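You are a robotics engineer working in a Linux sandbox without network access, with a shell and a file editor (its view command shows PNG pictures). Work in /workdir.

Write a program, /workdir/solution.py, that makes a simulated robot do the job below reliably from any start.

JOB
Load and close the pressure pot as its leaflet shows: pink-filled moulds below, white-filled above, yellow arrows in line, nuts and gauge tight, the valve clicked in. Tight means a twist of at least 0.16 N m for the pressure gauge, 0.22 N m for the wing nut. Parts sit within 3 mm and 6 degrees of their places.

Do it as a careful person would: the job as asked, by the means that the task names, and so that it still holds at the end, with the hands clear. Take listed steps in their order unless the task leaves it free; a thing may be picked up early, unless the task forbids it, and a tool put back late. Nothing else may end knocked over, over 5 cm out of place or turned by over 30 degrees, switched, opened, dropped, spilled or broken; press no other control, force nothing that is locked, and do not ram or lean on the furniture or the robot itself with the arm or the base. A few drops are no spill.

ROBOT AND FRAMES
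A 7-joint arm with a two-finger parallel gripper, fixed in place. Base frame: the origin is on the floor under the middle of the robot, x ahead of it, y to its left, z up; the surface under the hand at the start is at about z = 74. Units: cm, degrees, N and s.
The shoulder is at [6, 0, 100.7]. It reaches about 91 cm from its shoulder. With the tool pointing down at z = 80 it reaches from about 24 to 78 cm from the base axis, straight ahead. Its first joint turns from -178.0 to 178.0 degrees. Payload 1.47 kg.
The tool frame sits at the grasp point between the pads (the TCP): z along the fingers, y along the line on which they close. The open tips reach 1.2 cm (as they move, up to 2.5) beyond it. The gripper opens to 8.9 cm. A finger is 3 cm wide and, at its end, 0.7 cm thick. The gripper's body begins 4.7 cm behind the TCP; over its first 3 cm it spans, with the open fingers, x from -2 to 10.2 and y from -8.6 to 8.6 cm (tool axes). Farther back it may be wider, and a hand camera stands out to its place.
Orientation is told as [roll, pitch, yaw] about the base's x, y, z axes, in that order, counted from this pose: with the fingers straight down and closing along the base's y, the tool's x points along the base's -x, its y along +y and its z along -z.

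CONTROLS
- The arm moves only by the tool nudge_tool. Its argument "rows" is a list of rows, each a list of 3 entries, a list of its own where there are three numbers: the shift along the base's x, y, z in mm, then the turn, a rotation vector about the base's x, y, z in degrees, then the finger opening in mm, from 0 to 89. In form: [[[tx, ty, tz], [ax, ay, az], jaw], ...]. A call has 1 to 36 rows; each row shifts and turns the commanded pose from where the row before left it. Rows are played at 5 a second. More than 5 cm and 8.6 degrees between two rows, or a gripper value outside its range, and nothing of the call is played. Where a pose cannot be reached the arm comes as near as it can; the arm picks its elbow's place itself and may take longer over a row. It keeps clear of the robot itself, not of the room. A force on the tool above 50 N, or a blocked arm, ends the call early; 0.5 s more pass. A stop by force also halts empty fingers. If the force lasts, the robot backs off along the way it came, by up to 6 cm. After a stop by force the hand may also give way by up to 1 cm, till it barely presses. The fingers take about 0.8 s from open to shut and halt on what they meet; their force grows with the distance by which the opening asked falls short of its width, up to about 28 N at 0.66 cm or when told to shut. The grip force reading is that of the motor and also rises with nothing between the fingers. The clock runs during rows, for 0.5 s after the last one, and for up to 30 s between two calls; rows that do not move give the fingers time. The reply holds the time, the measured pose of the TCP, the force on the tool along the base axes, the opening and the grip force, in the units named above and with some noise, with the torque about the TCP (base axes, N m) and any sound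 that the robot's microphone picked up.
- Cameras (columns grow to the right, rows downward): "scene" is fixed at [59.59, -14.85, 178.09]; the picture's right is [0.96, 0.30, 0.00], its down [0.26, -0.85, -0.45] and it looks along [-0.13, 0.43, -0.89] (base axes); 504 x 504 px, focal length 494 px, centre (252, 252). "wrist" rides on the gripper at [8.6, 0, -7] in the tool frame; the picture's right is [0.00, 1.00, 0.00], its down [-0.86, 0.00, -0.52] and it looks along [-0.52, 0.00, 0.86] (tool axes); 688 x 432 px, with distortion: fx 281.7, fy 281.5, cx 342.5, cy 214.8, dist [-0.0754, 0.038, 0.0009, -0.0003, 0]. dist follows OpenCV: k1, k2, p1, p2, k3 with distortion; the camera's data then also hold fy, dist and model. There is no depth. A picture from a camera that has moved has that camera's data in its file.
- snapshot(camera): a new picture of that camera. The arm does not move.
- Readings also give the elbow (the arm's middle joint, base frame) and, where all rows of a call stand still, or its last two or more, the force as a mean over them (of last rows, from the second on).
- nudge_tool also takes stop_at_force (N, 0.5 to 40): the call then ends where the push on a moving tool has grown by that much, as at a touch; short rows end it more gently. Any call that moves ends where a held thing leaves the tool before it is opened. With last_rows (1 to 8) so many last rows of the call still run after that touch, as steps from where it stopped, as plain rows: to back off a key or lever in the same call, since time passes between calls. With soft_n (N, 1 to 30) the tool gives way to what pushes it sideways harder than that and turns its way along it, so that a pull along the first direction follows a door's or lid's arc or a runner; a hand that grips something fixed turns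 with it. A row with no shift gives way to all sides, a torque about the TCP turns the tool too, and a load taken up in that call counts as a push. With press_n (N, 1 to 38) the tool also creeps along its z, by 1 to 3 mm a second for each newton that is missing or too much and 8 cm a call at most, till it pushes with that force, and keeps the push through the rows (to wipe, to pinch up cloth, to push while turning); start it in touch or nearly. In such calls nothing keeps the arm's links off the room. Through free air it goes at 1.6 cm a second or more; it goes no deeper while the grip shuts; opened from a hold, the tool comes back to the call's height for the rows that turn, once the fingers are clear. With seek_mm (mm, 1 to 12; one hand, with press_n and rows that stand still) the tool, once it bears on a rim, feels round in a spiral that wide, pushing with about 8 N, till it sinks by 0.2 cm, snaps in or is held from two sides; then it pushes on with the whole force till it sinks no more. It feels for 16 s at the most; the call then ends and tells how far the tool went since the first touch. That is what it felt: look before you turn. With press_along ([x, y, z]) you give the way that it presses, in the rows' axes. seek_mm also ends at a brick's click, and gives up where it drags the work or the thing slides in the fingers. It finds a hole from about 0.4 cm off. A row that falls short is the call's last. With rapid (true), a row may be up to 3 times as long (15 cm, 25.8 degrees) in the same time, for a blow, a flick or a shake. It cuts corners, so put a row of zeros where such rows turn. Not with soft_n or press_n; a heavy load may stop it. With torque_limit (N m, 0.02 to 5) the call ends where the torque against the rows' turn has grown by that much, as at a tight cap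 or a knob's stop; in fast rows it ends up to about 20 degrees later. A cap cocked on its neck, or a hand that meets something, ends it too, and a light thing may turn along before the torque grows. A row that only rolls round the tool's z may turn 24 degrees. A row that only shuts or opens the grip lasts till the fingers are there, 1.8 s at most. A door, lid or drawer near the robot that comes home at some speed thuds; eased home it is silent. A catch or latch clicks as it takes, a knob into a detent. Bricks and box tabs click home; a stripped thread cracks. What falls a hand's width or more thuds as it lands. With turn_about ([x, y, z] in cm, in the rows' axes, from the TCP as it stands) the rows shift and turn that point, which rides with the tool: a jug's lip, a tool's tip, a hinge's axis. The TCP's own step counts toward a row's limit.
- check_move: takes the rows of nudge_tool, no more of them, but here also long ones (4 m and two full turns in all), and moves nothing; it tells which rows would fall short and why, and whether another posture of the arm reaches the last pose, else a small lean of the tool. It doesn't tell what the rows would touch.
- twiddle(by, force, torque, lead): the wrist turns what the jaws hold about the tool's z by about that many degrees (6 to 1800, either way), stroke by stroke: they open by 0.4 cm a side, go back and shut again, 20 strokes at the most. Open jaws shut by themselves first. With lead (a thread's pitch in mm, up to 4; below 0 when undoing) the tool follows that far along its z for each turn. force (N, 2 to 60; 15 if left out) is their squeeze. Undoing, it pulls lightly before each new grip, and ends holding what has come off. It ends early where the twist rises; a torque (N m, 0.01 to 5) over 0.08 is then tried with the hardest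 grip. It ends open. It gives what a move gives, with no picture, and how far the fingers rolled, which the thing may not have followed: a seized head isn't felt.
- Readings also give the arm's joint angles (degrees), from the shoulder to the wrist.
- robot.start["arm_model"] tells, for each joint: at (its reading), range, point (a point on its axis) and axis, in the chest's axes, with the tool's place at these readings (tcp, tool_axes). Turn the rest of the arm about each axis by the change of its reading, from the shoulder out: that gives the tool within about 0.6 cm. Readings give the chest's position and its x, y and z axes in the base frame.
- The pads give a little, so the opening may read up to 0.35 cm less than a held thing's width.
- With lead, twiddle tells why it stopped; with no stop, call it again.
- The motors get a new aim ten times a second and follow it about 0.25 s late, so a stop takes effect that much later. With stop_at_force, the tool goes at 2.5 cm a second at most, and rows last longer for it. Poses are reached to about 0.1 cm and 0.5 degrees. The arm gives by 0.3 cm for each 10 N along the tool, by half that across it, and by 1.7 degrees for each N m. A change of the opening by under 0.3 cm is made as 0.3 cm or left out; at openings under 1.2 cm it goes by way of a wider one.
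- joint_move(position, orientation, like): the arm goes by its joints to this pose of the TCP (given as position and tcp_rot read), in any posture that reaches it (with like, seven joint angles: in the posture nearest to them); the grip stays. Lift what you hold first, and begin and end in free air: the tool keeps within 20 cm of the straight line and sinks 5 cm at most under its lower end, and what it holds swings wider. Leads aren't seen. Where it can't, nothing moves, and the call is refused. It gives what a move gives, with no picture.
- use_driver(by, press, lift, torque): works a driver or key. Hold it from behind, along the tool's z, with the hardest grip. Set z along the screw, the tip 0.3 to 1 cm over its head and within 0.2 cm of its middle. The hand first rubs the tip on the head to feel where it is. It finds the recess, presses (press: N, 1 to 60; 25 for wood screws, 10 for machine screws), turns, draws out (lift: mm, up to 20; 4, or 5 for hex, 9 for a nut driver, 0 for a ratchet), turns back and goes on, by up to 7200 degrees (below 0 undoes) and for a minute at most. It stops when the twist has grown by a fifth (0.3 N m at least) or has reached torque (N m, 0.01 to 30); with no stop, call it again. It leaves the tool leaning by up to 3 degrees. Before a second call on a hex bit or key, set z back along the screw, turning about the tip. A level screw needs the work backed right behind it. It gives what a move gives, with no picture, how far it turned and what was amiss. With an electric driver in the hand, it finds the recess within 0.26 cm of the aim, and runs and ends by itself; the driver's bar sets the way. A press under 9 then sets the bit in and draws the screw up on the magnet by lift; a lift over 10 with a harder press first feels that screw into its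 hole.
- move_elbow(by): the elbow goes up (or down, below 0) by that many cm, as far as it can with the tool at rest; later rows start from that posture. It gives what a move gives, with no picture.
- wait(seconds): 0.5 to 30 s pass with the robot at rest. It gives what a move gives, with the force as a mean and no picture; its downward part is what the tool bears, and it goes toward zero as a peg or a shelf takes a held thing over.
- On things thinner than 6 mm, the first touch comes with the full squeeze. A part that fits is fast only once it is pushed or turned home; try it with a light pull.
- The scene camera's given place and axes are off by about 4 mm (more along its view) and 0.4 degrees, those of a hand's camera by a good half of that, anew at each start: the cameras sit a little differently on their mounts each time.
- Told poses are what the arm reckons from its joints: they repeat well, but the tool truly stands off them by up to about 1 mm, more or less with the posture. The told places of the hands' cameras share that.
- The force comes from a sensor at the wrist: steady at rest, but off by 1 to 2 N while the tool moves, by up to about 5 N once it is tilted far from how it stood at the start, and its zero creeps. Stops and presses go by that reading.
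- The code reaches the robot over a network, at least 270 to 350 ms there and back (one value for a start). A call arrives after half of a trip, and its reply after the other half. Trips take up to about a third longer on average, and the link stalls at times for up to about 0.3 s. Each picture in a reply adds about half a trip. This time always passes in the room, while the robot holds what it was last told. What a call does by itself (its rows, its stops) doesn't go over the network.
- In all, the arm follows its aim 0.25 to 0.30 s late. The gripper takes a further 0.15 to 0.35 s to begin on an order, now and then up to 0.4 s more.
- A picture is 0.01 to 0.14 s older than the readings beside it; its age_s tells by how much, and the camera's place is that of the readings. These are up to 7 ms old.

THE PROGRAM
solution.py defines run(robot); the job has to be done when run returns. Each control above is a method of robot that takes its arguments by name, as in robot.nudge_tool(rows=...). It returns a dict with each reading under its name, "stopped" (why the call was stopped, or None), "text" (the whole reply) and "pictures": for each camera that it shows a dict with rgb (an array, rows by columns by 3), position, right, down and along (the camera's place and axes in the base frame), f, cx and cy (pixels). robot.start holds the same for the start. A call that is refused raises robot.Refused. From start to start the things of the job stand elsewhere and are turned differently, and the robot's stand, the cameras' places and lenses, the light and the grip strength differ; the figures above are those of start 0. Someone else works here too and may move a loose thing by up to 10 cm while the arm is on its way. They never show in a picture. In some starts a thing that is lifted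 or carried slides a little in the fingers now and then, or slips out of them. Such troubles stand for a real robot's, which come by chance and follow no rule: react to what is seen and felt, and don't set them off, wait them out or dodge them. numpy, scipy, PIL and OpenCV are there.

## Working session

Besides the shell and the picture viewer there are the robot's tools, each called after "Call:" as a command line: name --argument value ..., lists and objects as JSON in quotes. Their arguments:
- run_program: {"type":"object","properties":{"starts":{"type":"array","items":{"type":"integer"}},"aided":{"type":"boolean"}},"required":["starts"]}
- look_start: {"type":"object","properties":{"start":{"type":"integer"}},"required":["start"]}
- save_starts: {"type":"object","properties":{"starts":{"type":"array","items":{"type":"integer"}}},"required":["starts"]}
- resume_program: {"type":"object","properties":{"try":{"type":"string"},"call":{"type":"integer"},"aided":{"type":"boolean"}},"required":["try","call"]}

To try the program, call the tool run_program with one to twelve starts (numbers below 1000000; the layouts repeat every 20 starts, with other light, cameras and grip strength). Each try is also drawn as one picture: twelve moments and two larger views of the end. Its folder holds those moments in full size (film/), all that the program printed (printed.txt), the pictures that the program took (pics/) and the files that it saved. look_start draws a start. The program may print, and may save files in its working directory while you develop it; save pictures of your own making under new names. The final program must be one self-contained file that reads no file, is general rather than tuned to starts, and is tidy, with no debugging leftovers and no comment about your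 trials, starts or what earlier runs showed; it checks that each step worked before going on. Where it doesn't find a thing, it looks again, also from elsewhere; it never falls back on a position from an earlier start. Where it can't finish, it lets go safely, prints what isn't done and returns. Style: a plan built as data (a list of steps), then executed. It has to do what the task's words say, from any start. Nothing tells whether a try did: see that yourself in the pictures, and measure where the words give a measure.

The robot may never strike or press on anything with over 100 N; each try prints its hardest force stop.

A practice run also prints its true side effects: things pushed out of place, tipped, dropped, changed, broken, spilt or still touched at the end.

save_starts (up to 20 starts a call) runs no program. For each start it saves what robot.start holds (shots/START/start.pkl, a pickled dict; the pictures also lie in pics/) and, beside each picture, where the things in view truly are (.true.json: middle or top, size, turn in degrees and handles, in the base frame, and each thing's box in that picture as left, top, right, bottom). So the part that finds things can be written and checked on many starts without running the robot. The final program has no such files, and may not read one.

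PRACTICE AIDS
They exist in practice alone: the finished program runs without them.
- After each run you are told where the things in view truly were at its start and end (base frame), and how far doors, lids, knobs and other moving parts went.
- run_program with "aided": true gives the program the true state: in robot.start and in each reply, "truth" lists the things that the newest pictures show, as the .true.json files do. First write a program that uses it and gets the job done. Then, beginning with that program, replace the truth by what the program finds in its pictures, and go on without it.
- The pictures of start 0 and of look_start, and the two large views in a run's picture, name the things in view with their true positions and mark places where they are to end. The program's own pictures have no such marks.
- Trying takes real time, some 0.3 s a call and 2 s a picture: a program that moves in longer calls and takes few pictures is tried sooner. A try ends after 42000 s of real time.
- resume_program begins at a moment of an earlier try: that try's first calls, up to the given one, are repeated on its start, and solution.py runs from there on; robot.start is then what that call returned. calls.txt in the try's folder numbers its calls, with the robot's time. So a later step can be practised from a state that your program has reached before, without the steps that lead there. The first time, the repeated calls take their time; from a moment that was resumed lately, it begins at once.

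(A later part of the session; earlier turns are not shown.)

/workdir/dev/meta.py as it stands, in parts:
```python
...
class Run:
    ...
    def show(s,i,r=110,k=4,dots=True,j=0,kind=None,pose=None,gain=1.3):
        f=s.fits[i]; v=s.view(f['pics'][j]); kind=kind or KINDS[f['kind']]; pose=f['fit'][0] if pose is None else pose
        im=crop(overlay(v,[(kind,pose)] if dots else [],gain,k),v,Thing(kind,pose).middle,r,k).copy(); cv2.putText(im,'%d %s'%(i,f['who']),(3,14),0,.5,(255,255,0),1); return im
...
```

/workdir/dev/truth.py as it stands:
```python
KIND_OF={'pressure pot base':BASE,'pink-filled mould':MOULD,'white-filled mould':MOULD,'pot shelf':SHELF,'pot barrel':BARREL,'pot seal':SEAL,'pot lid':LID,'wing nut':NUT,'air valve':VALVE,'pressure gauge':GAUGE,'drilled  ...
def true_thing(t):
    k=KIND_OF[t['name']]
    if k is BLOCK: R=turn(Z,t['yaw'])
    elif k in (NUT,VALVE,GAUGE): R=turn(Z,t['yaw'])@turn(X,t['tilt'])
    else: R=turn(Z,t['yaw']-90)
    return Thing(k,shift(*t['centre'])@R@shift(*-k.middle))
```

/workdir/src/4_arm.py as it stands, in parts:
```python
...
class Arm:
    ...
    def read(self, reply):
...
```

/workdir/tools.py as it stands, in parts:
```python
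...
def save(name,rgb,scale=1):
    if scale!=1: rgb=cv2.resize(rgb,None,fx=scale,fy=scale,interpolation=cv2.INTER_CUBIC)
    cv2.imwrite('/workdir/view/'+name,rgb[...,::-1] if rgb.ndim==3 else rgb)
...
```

```bash
cd /workdir && ls runs; dev/lg 020 22 26 c | cut -c1-220 | head -150
```

```text
002_start18
003_start0
004_start0
005_start0
006_start0
007_start0
008_start0
009_start0
010_start0
011_start0
012_start0
013_start13
014_start1
014_start11
014_start17
014_start18
014_start2
014_start3
014_start4
014_start5
014_start7
014_start8
014_start9
015_start0
016_start0
016_start7
017_start0
017_start13
017_start7
017_start9
018_start9
019_start9
020_start9
STEP 22 put the valve in its port call 1144 t2229 cpu8
   c1145 2230s nudge 1r (0 0 1.0) 0° j50  > (36.88 40.86 89.99) F(-.5 .2 -.2) Tz0.00 w5.04  
   c1146 2232s nudge 1r (0 0 0) 0° j89  > (36.88 40.87 89.99) F(-.5 .2 -.3) Tz0.00 w8.89  
   c1147 2234s joint  > (17.14 48.32 90.04) F(-.2 -.6 -.7) Tz0.01 w8.89  
   c1148 2238s nudge 5r (0 0 -73.4) 0° j89 {sf12} > (17.20 48.37 82.65) F(.1 -.3 -.3) Tz0.01 w8.89  
 = locate (17.86 52.07 75.10) pink0.00 err(-.04 -.03 0 0)
 = next_carry cost7.0 w2.2 final1 tilt 30>60
   c1150 2240s nudge 4r (0 0 53.4) 0° j89  > (17.15 48.31 87.99) F(-.1 -.2 -.3) Tz0.01 w8.89  
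   c1151 2243s joint  > (19.16 51.91 87.98) F(-1.2 -.4 -.7) Tz-.02 w8.89  
   c1152 2245s nudge 1r (0 0 0) 0° j36  > (19.15 51.89 87.97) F(-1.2 -.6 -.6) Tz-.03 w3.59  
   c1153 2249s nudge 5r (0 0 -79.6) 0° j36 {sf12} > (19.09 51.90 80.05) F(-1.5 -.5 -.7) Tz-.03 w3.59  
  fit#16 pick valve [1154] s1.00 n91 d(.01 .08 0) (0 0 -.1) err(-.02 .06 0 0)
   c1155 2251s nudge 1r (.5 .3 -7.1) 0° j36  > (19.23 51.93 79.37) F(-1.4 -.4 -.6) Tz-.03 w3.59  
   c1156 2255s nudge 19r (-.9 0 -27.2) 0° j36 {sf3} > (19.19 51.91 76.87) F(-1.5 -.5 -.2) Tz-.02 w3.59 STOPF19
   c1157 2256s nudge 1r (0 0 .9) 0° j36  > (19.21 51.91 76.94) F(-1.4 -.5 -.6) Tz-.04 w3.59  
   c1158 2258s nudge 1r (0 0 0) 0° j0  > (19.21 51.91 76.94) F(-1.3 -.5 -.4) Tz-.04 w2.16  
   c1159 2260s wait {'seconds': .5} > (19.21 51.91 76.94) F(-1.4 -.4 -.4) Tz-.04 w2.16  
   c1160 2262s nudge 6r (0 0 20.0) 0° j0 {sf15} > (19.19 51.90 78.92) F(-1.4 -.4 -1.0) Tz-.03 w2.16  
 > fit_in valve
  fit#17 sight valve [1161] s0.85 n41 d(-.03 .02 .03) (.1 .2 .1) err(0 -.07 .10 0)
  fit#18 sight valve [1161] s0.83 n42 d(-.06 .03 .03) (.2 .7 .2) err(-.04 -.05 .10 0)
   c1162 2265s nudge 8r (0 0 130.4) 0° j0  > (19.17 51.91 91.93) F(-1.4 -.3 -.9) Tz-.02 w2.16  
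   c1163 2270s joint  > (50.92 34.80 92.00) F(-.9 -1.0 -1.3) Tz-.16 w2.16  
   c1164 2272s nudge 2r (0 0 -28.7) 0° j0 {sf12} > (50.83 34.80 89.16) F(-.7 -.9 -1.0) Tz-.13 w2.16  
  fit#19 sight valve [1165] s0.42 n42 d(-.01 .01 .02) (-.2 -.3 0) err(-.01 0 0 0)
  fit#20 sight valve [1165] s0.43 n81 d(.04 -.11 -.50) (-14.3 -8.1 .1) err(.04 -.12 -.52 0)
  fit#21 track_pot lid [1165] s0.98 n179 d(-.05 -.06 0) (0 0 -.1) err(-.10 -.03 -.03 .19)
   c1166 2274s nudge 3r (-.3 -.4 -6.3) 0° j0 {sf4} > (50.79 34.84 88.50) F(-.6 -.9 -1.1) Tz-.12 w2.16  
   c1167 2276s nudge 9r (.1 -.8 -13.2) 0° j0 {sf4} > (50.87 34.79 88.11) F(-.7 -1.0 .2) Tz-.16 w2.16 STOPF6
 = lower .48
 > feel_in
   c1168 2294s nudge 5r (0 0 0) 0° j0 {'press_n': 8, 'seek_mm': 3} > (50.68 35.06 87.64) F(-4.9 -4.4 8.0) Tz-.07 w2.16  
 = feel_in False .03
   c1169 2296s nudge 4r (0 0 14.7) 0° j0 {sf6} > (50.80 35.03 88.68) F(-.6 -1.0 -1.2) Tz-.13 w2.16  
  fit#22 sight valve [1170] s0.43 n45 d(-.01 .02 .04) (-1.2 -.7 0) err(-.03 .06 -.04 0)
  fit#23 sight valve [1170] s0.59 n66 d(.15 -.32 .08) (-18.1 -9.8 -.3) err(.13 -.27 0 0)
  fit#24 track_pot lid [1170] s0.96 n181 d(.03 0 0) (0 0 0) err(-.07 -.03 -.03 .19)
   c1171 2297s nudge 2r (.3 -2.6 4.5) 1° j0 {sf6} > (50.81 34.79 89.18) F(-1.2 -1.0 -1.3) Tz-.18 w2.16  
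  fit#25 sight valve [1172] s0.50 n46 d(-.02 .02 .05) (-1.5 -.9 0) err(-.04 .11 -.05 0)
  fit#26 sight valve [1172] s0.79 n62 d(.12 -.20 -.01) (-16.0 -9.4 .1) err(.10 -.12 -.11 0)
  fit#27 track_pot lid [1172] s0.97 n179 d(0 .01 0) (0 0 0) err(-.07 -.03 -.03 .17)
   c1173 2299s nudge 3r (.5 -1.2 -7.8) 2° j0 {sf4} > (50.87 34.63 88.33) F(-.5 -1.1 -1.6) Tz-.11 w2.16  
   c1174 2301s nudge 9r (-.1 .5 -12.8) 0° j0 {sf4} > (50.87 34.67 88.17) F(-.5 -.9 -.5) Tz-.15 w2.16 STOPF4
 = lower .67
 > feel_in
   c1175 2309s nudge 5r (0 0 0) 0° j0 {'press_n': 8, 'seek_mm': 3} > (50.69 35.01 87.62) F(-.6 -1.1 -1.0) Tz-.16 w2.16 stopped in row 5: it sank and bears again, or is held from two sides;  
 = feel_in True .17
   c1176 2311s nudge 1r (0 0 0) 0° j36  > (50.69 35.01 87.63) F(-.9 -1.0 -.8) Tz-.16 w3.64  
   c1177 2313s nudge 5r (0 0 43.2) 0° j36  > (50.67 34.98 91.91) F(-.9 -1.2 -1.0) Tz-.18 w3.64  
   c1178 2315s nudge 4r (0 0 60.6) 0° j36  > (50.73 35.01 98.01) F(-.9 -1.1 -1.1) Tz-.17 w3.64  
   c1179 2317s nudge 1r (0 0 0) 0° j89  > (50.73 35.00 97.99) F(-.9 -1.3 -.6) Tz-.19 w8.89  
   c1180 2321s joint  > (50.79 36.24 98.00) F(-.3 .3 0) Tz0.02 w8.89  
   c1181 2323s nudge 2r (0 0 -20.4) 0° j89 {sf12} > (50.80 36.29 95.95) F(-.3 .5 .1) Tz0.01 w8.89  
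   c1183 2327s joint  > (49.50 37.84 96.00) F(-.5 .3 0) Tz0.00 w8.89  
  fit#28 track_pot lid [1182, 1184] s0.85 n379 d(-.04 .04 0) (0 0 .1) err(-.11 .01 -.03 .22)
  fit#29 inspect valve [1182, 1184] s0.76 n186 d(.02 -.09 -.07) (-8.3 -4.0 .5) err(-.06 0 -.08 0)
 = inspect s0.76 tilt7.8
 = confirm off(-.12 .22 .10)
STEP 23 press the valve till it clicks call 1184 t2327 cpu10
 > press_valve valve
   c1185 2329s joint  > (49.86 36.42 92.21) F(-.4 .1 .3) Tz0.01 w8.89  
   c1186 2331s nudge 1r (0 0 0) 0° j0  > (49.85 36.38 92.21) F(-.3 .3 0) Tz0.02 w0.00  
   c1187 2332s nudge 1r (.1 -.1 -8.3) 0° j0  > (49.88 36.41 91.39) F(-.2 .3 0) Tz0.01 w0.00  
   c1188 2335s nudge 11r (-.2 -.4 -16.1) 0° j0 {sf4} > (49.88 36.42 90.96) F(-.2 .4 .6) Tz0.02 w0.00 STOPF6
   c1189 2338s nudge 12r (0 0 0) 0° j0 {'press_n': 15} > (50.24 36.50 90.87) F(0 -1.0 14.8) Tz0.02 w0.00  
   c1190 2341s nudge 12r (0 0 0) 0° j0 {'press_n': 26} > (50.50 36.47 90.74) F(-.8 -3.6 25.4) Tz0.04 w0.00  
   c1191 2344s nudge 12r (0 0 0) 0° j0 {'press_n': 38} > (50.50 36.47 90.72) F(-5.7 -7.6 37.4) Tz0.06 w0.00  
   c1192 2346s nudge 3r (0 0 25.0) 0° j0  > (50.04 36.35 90.74) F(-.4 -1.0 6.5) Tz0.03 w0.00  
 = press_valve False 0
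!! TROUBLE the valve did not click
 > put_back
   c1193 2348s nudge 4r (0 0 30.0) 0° j0  > (49.87 36.37 93.36) F(-.3 .3 -.3) Tz0.01 w0.00  
 > find_pot
   c1194 2350s nudge 1r (0 0 0) 0° j89  > (49.88 36.36 93.34) F(-.3 .2 -.2) Tz0.01 w8.89  
   c1195 2353s joint  > (47.94 39.23 102.92) F(.1 .3 -.3) Tz0.00 w8.89  
   c1197 2358s joint  > (46.26 41.07 102.99) F(-.4 0 .1) Tz-.01 w8.89  
  fit#30 track_pot lid [1196, 1198] s0.98 n402 d(.01 .03 0) (0 0 0) err(-.10 .04 -.03 .25)
 > press_valve valve
   c1199 2360s joint  > (49.88 36.40 92.23) F(0 -.3 .3) Tz0.01 w8.89  
   c1200 2362s nudge 1r (0 0 0) 0° j0  > (49.88 36.43 92.14) F(-.3 .3 .1) Tz0.01 w0.00  
   c1201 2363s nudge 1r (-.1 -.2 -7.6) 0° j0  > (49.82 36.43 91.43) F(-.4 .3 .2) Tz0.01 w0.00  
   c1202 2366s nudge 12r (.5 -.2 -16.5) 0° j0 {sf4} > (49.87 36.44 90.83) F(-.5 .2 .8) Tz0.02 w0.00 STOPF8
   c1203 2369s nudge 12r (0 0 0) 0° j0 {'press_n': 15} > (50.17 36.56 90.81) F(-.7 -1.4 15.4) Tz0.01 w0.00  
   c1204 2372s nudge 12r (0 0 0) 0° j0 {'press_n': 26} > (50.42 36.55 90.70) F(-1.0 -4.1 27.1) Tz0.05 w0.00  
   c1205 2376s nudge 12r (0 0 0) 0° j0 {'press_n': 38} > (50.42 36.55 90.68) F(-5.7 -7.8 37.8) Tz0.06 w0.00  
   c1206 2377s nudge 3r (0 0 25.0) 0° j0  > (49.95 36.44 90.76) F(.1 -.5 5.8) Tz0.01 w0.00  
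 = press_valve False 0
!! TROUBLE the valve did not click
 > put_back
   c1207 2379s nudge 4r (0 0 30.0) 0° j0  > (49.84 36.43 93.38) F(-.3 .4 -.1) Tz0.01 w0.00  
 > find_pot
   c1208 2381s nudge 1r (0 0 0) 0° j89  > (49.84 36.43 93.34) F(-.4 .5 -.1) Tz0.02 w8.89  
   c1209 2384s joint  > (48.06 39.23 102.89) F(.1 .6 0) Tz-.01 w8.89  
   c1211 2389s joint  > (46.24 41.04 102.96) F(-.2 .1 0) Tz0.01 w8.89  
  fit#31 track_pot lid [1210, 1212] s0.98 n402 d(.01 -.01 0) (0 0 0) err(-.09 .03 -.03 .25)
 > press_valve valve
   c1213 2391s joint  > (49.85 36.41 92.20) F(0 -.1 .1) Tz0.02 w8.89  
   c1214 2393s nudge 1r (0 0 0) 0° j0  > (49.87 36.42 92.15) F(-.3 .3 -.1) Tz0.02 w0.00  
   c1215 2394s nudge 1r (.1 -.2 -7.7) 0° j0  > (49.90 36.42 91.44) F(.5 .3 0) Tz0.00 w0.00  
   c1216 2397s nudge 12r (-.2 -.2 -16.6) 0° j0 {sf4} > (49.92 36.43 90.84) F(-.2 .1 .8) Tz0.01 w0.00 STOPF8
   c1217 2400s nudge 12r (0 0 0) 0° j0 {'press_n': 15} > (50.22 36.52 90.82) F(0 -1.0 15.0) Tz0.01 w0.00  
   c1218 2403s nudge 12r (0 0 0) 0° j0 {'press_n': 26} > (50.48 36.51 90.72) F(-.4 -3.6 25.6) Tz0.06 w0.00  
   c1219 2407s nudge 12r (0 0 0) 0° j0 {'press_n': 38} > (50.49 36.51 90.70) F(-5.5 -7.8 37.6) Tz0.08 w0.00  
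   c1220 2408s nudge 3r (0 0 25.0) 0° j0  > (50.06 36.37 90.75) F(-.2 -.5 6.0) Tz0.02 w0.00  
 = press_valve False 0
!! TROUBLE the valve did not click
 > put_back
   c1221 2410s nudge 4r (0 0 30.0) 0° j0  > (49.86 36.39 93.36) F(-.2 .4 -.3) Tz0.01 w0.00  
 > find_pot
   c1222 2412s nudge 1r (0 0 0) 0° j89  > (49.88 36.38 93.40) F(-.2 .3 -.2) Tz0.02 w8.89  
   c1223 2416s joint  > (48.06 39.19 102.95) F(.2 .4 0) Tz-.02 w8.89  
   c1225 2420s joint  > (46.24 41.00 102.99) F(-.3 .3 -.8) Tz0.00 w8.89  
  fit#32 track_pot lid [1224, 1226] s0.97 n402 d(0 0 0) (0 0 0) err(-.09 .03 -.03 .25)
 > press_valve valve
   c1227 2423s joint  > (49.89 36.36 92.14) F(-.3 .4 0) Tz0.01 w8.89  
   c1228 2425s nudge 1r (0 0 0) 0° j0  > (49.87 36.39 92.18) F(-.3 .4 -.1) Tz0.01 w0.00  
   c1229 2426s nudge 1r (.1 0 -8.0) 0° j0  > (49.90 36.44 91.43) F(-.2 .3 .1) Tz0.02 w0.00  
   c1230 2429s nudge 12r (-.2 -.5 -16.5) 0° j0 {sf4} > (49.91 36.41 90.85) F(-.1 .5 .6) Tz0.03 w0.00 STOPF8
   c1231 2432s nudge 12r (0 0 0) 0° j0 {'press_n': 15} > (50.25 36.56 90.80) F(.1 -1.0 14.9) Tz0.02 w0.00  
   c1232 2435s nudge 12r (0 0 0) 0° j0 {'press_n': 26} > (50.54 36.46 90.69) F(-.6 -3.9 26.8) Tz0.06 w0.00  
   c1233 2438s nudge 12r (0 0 0) 0° j0 {'press_n': 38} > (50.58 36.46 90.66) F(-4.1 -8.1 38.4) Tz0.08 w0.00  
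   c1234 2440s nudge 3r (0 0 25.0) 0° j0  > (50.02 36.40 90.74) F(.3 -.4 5.8) Tz0.02 w0.00  
 = press_valve False 0
!! TROUBLE the valve did not click
 > put_back
   c1235 2442s nudge 4r (0 0 30.0) 0° j0  > (49.89 36.39 93.35) F(-.2 .4 0) Tz0.00 w0.00  
 > find_pot
   c1236 2444s nudge 1r (0 0 0) 0° j89  > (49.90 36.39 93.31) F(-.2 .3 -.1) Tz0.01 w8.89  
   c1237 2447s joint  > (48.07 39.25 102.92) F(.3 .5 -.1) Tz-.02 w8.89  
   c1239 2452s joint  > (46.26 41.05 102.94) F(-.2 .1 .2) Tz0.01 w8.89  
  fit#33 track_pot lid [1238, 1240] s0.98 n401 d(-.01 .01 0) (0 0 0) err(-.10 .04 -.03 .25)
 > press_valve valve
   c1241 2454s joint  > (49.89 36.36 92.16) F(-.2 0 -.1) Tz0.00 w8.89  
   c1242 2456s nudge 1r (0 0 0) 0° j0  > (49.88 36.37 92.20) F(-.1 .2 .1) Tz0.01 w0.00  
   c1243 2457s nudge 1r (0 .3 -8.2) 0° j0  > (49.89 36.40 91.34) F(0 .2 0) Tz0.02 w0.00  
   c1244 2460s nudge 11r (-.1 0 -15.6) 0° j0 {sf4} > (49.88 36.48 90.89) F(0 .2 .7) Tz0.03 w0.00 STOPF8
   c1245 2463s nudge 12r (0 0 0) 0° j0 {'press_n': 15} > (50.24 36.45 90.77) F(.7 -1.8 14.2) Tz0.01 w0.00  
   c1246 2465s nudge 12r (0 0 0) 0° j0 {'press_n': 26} > (50.40 36.49 90.30) F(.1 .1 .6) Tz0.01 w0.00 stopped in row 5: the force on the tool passed its limit at 50 N (the  heard: snap
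   c1247 2466s nudge 3r (0 0 25.0) 0° j0  > (50.38 36.45 92.79) F(0 .1 0) Tz0.01 w0.00  
 = press_valve True 0
STEP 24 put the gauge in its port call 1247 t2466 cpu12
   c1248 2468s nudge 1r (0 0 0) 0° j89  > (50.38 36.46 92.81) F(0 .3 0) Tz0.01 w8.89  
   c1249 2470s joint  > (64.00 29.20 92.02) F(1.1 .1 -.2) Tz0.05 w8.89  
   c1250 2474s nudge 5r (0 0 -80.7) 0° j89 {sf12} > (64.01 29.20 83.89) F(.6 .1 .2) Tz0.04 w8.89  
 = locate (65.91 32.03 75.85) pink0.00 err(-.09 .03 .05 0)
 = next_carry cost3.7 w4.1 final1 tilt 0>0
   c1252 2477s nudge 1r (0 0 .7) 0° j89  > (64.02 29.16 84.03) F(.5 -.1 .1) Tz0.04 w8.89  
   c1253 2479s joint  > (65.93 31.93 84.09) F(-.2 .2 0) Tz0.02 w8.89  
   c1254 2481s nudge 1r (0 0 0) 0° j54  > (65.91 32.02 84.06) F(-.3 .2 0) Tz0.01 w5.41  
   c1255 2483s nudge 3r (0 0 -31.0) 0° j54 {sf12} > (65.94 32.00 80.89) F(-.2 .2 .3) Tz0.02 w5.41  
```

```bash
cd /workdir && ls runs/020_start9 | head; cat runs/020_start9/printed.txt | tail -5; dev/v <<'E'
exec(open('/workdir/dev/meta.py').read())
r=Run('020')
print(r.M['calls'][1246][2]['text'])
for n in (1161,1165,1170,1172,1182,1196):
    print(n,[t for t in r.M['pics'][n]['truth'] if 'valve' in t['name']])
ims=[r.show(i,200,4) for i in (17,19,22,25)]
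T.save('a.png',np.hstack(ims))
E
grep -n "snap" runs/012*/log.txt runs/012*/printed.txt | head
```

```text
calls.txt
film
film.png
log.txt
meta.pkl
pics
printed.txt
solution.py
The pressure pot is loaded and closed. ['23:the valve did not click', '23:the valve did not click', '23:the valve did not click', '23:the valve did not click']
t: 2464.7
position: [50.4, 36.49, 90.3]
tcp_rot: [0.9, -0.3, -74.9]
ft_force: [0.1, 0.1, 0.6]
mean force: [1.15, -3.03, 20.35]
ft_torque: [-0.02, 0.05, 0.01]
grip_width: 0.0
gripper_force: 21.1
joint angles: [39.0, 22.7, 0.7, 98.0, -1.2, 58.6, -64.8]
elbow: [18.51, 10.2, 125.69]
joints allow a turn about the tool's z of: [270.0, -120.0]
chest position: [-0.01, -0.01, 100.69]
chest axes: [[1.0, 0.0, 0.0], [0.0, 1.0, 0.0], [0.0, 0.0, 1.0]]
heard: snap
stops so far: 1, the hardest at 50 N
stopped in row 5: the force on the tool passed its limit at 50 N (the readings are from after the stop); the commanded pose is now the measured one
1161 [{'name': 'air valve', 'centre': [17.9, 52.2, 77.0], 'size': [2.2, 2.2, 3.9], 'yaw': 71.0, 'tilt': 91, 'foot_top_z': [75.7, 78.3]}]
1165 [{'name': 'air valve', 'centre': [49.9, 36.4, 87.9], 'size': [2.2, 2.2, 3.9], 'yaw': -69.0, 'tilt': 2, 'foot_top_z': [85.9, 89.9]}]
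1170 [{'name': 'air valve', 'centre': [49.9, 36.6, 87.5], 'size': [2.2, 2.2, 3.9], 'yaw': -71.0, 'tilt': 10, 'foot_top_z': [85.4, 89.7]}]
1172 [{'name': 'air valve', 'centre': [49.9, 36.3, 88.0], 'size': [2.2, 2.2, 3.9], 'yaw': -71.0, 'tilt': 10, 'foot_top_z': [85.9, 90.1]}]
1182 [{'name': 'air valve', 'centre': [49.8, 36.6, 86.5], 'size': [2.2, 2.2, 3.9], 'yaw': -70.0, 'tilt': 8, 'foot_top_z': [84.4, 88.6]}]
1196 [{'name': 'air valve', 'centre': [49.8, 36.5, 86.4], 'size': [2.2, 2.2, 3.9], 'yaw': -70.0, 'tilt': 8, 'foot_top_z': [84.3, 88.5]}]
runs/012_start0/log.txt:9:11 raw 604.9 [42.83,53.11,88.2]  F[-1.5,-3.0,19.5] T[-0.41,-0.27,-0.03] w2.17/27.6 ['heard: snap']
```

View /workdir/view/a.png

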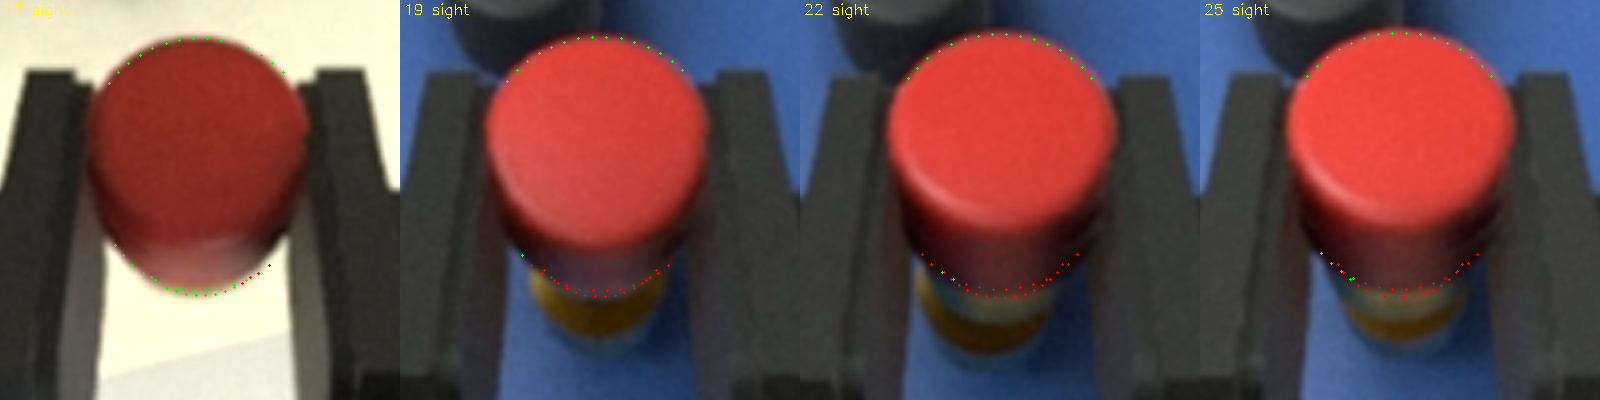

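```bash
cd /workdir && head -30 runs/012_start0/log.txt; grep -n "def run" -A60 runs/012_start0/solution.py | tail -70 | cut -c1-200
```

```text
air valve [65.8, 33.7, 96.1] -17.0 90
2 jm 582.3 [42.84,53.21,98.03] e[0.03,0.03,0.03] 0.23 F[-0.2,-0.2,-1.0] T[0.01,-0.06,0.02] w2.17/27.8 
3 go 583.7 [42.86,53.14,90.13] e[0.05,-0.04,-0.0] 0.34 F[-0.4,-0.2,-1.1] T[0.0,-0.1,0.04] w2.17/27.7 
air valve [44.3, 51.9, 88.0] 125.0 1
6 go 587.8 [42.83,53.23,89.33] e[0.02,0.05,1.0] 0.29 F[-0.4,-0.1,0.5] T[-0.03,-0.08,0.03] w2.17/28.2 ["stopped in row 13: the force on the tool changed by as much as was asked; the commanded pose now lies on the row's line,as far along as the tool got"]
air valve [44.2, 52.0, 87.2] 125.0 1
9 raw 600.6 [42.79,52.96,88.77]  F[-0.1,-0.5,1.5] T[-0.06,-0.07,0.01] w2.17/28.3 ['the tool went since the first touch: [-0.02,-0.28,-0.37]','stopped in row 3: it sank and bears again,or is held from two sides; the commanded pose is now the measured one']
air valve [44.1, 51.8, 86.7] 123.0 7
11 raw 604.9 [42.83,53.11,88.2]  F[-1.5,-3.0,19.5] T[-0.41,-0.27,-0.03] w2.17/27.6 ['heard: snap']
air valve [44.2, 51.9, 86.2] 123.0 6
13 raw 609.1 [42.92,53.32,86.79]  F[-3.9,-5.8,35.4] T[-0.66,-0.03,0.05] w2.17/28.0 
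air valve [44.2, 52.0, 86.0] 123.0 1
16 go 611.1 [42.94,53.32,86.99] e[0.02,0.0,-1.0] 0.22 F[0.0,-1.4,3.0] T[-0.06,0.05,0.0] w2.17/28.3 ["stopped in row 2: the force on the tool changed by as much as was asked; the commanded pose now lies on the row's line,as far along as the tool got"]
17 grip 612.5 [42.93,53.38,86.97]  F[0.3,-0.6,3.1] T[-0.02,-0.01,0.07] w3.53/0.1 
18 go 613.9 [41.67,54.38,91.43] e[-0.05,0.05,-0.11] 0.10 F[-0.3,-0.2,-0.6] T[0.0,-0.08,0.03] w3.53/0.0 
air valve [44.2, 52.0, 86.3] 123.0 1
pot lid [47.4, 48.8, 84.8] 136.0 2
21 go 616.0 [41.71,54.41,96.85] e[0.04,0.03,-0.15] 0.10 F[0.2,-0.3,-0.8] T[0.01,-0.04,0.02] w3.53/0.0 
22 jm 618.4 [59.54,40.33,97.0] e[0.04,0.0,0.0] 0.00 F[0.3,0.3,-0.1] T[-0.05,0.03,0.0] w3.53/0.1 
23 go 620.9 [62.7,42.68,81.66] e[0.05,-0.02,0.1] 0.14 F[0.0,0.3,-0.4] T[-0.05,0.0,0.0] w3.53/0.1 
24 grip 623.3 [62.69,42.7,81.56]  F[0.2,0.4,-0.2] T[-0.07,0.03,0.0] w5.81/0.1 
26 go 624.7 [63.08,42.68,79.61] e[0.43,-0.02,1.05] 1.39 F[1.0,-4.0,11.7] T[0.7,0.52,0.15] w5.89/1.4 
27 grip 626.9 [62.89,42.82,79.56]  F[1.5,-0.5,10.8] T[0.54,0.52,-0.06] w4.07/27.7 
28 go 628.1 [62.67,42.71,80.47] e[0.02,0.01,-0.09] 0.10 F[0.2,0.3,-0.9] T[-0.04,0.02,-0.01] w4.07/27.8 
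30 go 630.3 [59.46,40.35,97.05] e[-0.05,0.02,0.05] 0.10 F[0.2,0.3,-0.2] T[-0.05,0.03,0.0] w4.07/27.2 
31 jm 633.1 [50.84,45.47,97.01] e[0.02,-0.01,0.01] 0.22 F[0.2,0.0,-0.8] T[-0.01,0.02,0.0] w4.07/27.4 
32 go 634.3 [50.85,45.52,90.68] e[0.03,0.04,0.02] 0.25 F[0.3,-0.1,0.1] T[-0.07,-0.01,0.0] w4.07/27.8 
pressure gauge [50.6, 45.7, 87.0] -86.0 1
35 go 637.2 [50.87,45.42,90.39] e[0.05,-0.06,1.73] 0.22 F[0.7,-0.7,0.6] T[-0.06,0.0,0.0] w4.07/28.3 ["stopped in row 6: the force on the tool changed by as much as was asked; the commanded pose now lies on the row's line,as far along as the tool got"]
pressure gauge [50.7, 45.6, 86.6] -86.0 2
109:def run(robot):
110-    a=A(robot); a.jaw=0
111-    roll=lambda d,n,j:[[[0,0,0],[0,0,d],j]]*n
112-    def tru(n):
113-        for cam in ('scene','wrist'):
114-            o=robot.snapshot(camera=cam); a.n=getattr(a,'n',0)+1
115-            t=[t for t in o['truth'] if n in t['name']]
116-            if t: a.say(t[0]['name'],t[0]['centre'],t[0]['yaw'],t[0]['tilt']); return t[0]
117-    t=tru('valve'); off=np.array([.05,-.1,0]); c=np.array(t['centre'])+off
118-    n=dirs(t['yaw']-90)[0]
119-    Q=Rz(64)@Rot.from_rotvec(np.cross(n,Z)*np.pi/2).as_matrix(); R2=Q@a.R
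120-    bx,bY=dirs(45.3); L=np.array([47.5,48.82,74])+off
121-    p2=L+4.6*bY+Z*(11.3+1.95)+Q@(a.p-c)
122-    a.travel(p2+Z*.8,R2,98); a.snap('v_over'); t=tru('valve')
123-    a.down(1.8); a.snap('v_on'); tru('valve')
124-    a.raw(roll(0,3,0),press_n=8,seek_mm=3,press_along=[0,0,-1]); tru('valve')
125-    a.raw(roll(0,15,0),press_n=20,press_along=[0,0,-1]); tru('valve')
126-    a.raw(roll(0,15,0),press_n=35,press_along=[0,0,-1]); tru('valve'); a.snap('v_in')
127-    a.go(a.cp+Z*1.2,step=.1,stop_at_force=3)
128-    a.grip(35); a.go(a.cp-R2[:,2]*3+Z*2); tru('valve'); tru('lid')
129-    c=np.array([62.65,42.7,74]); R=ori(215); p=c+Z*(2.2+2.36)
130-    a.travel(p+Z*3,R,97); a.grip(58); a.snap('g_pre'); a.go(p); a.grip(0); a.go(p+Z*2); a.snap('g_held')
131-    R=ori(135.3); p=L-4.6*bY+Z*(11.3+2.2+2.36)
132-    a.travel(p+Z*.8,R,97); a.snap('g_over'); tru('gauge'); a.down(2); tru('gauge')
133-    a.raw(roll(0,3,0),press_n=6,seek_mm=3); tru('gauge'); a.snap('g_on')
134-    a.go(a.cp,ori(135.3)); a.grip(52); tru('gauge')
135-    a.call('twiddle',by=1800,force=15,torque=.22,lead=1.0); tru('gauge')
136-    a.call('twiddle',by=1800,force=15,torque=.22,lead=1.0); tru('gauge'); a.snap('g_in')
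```

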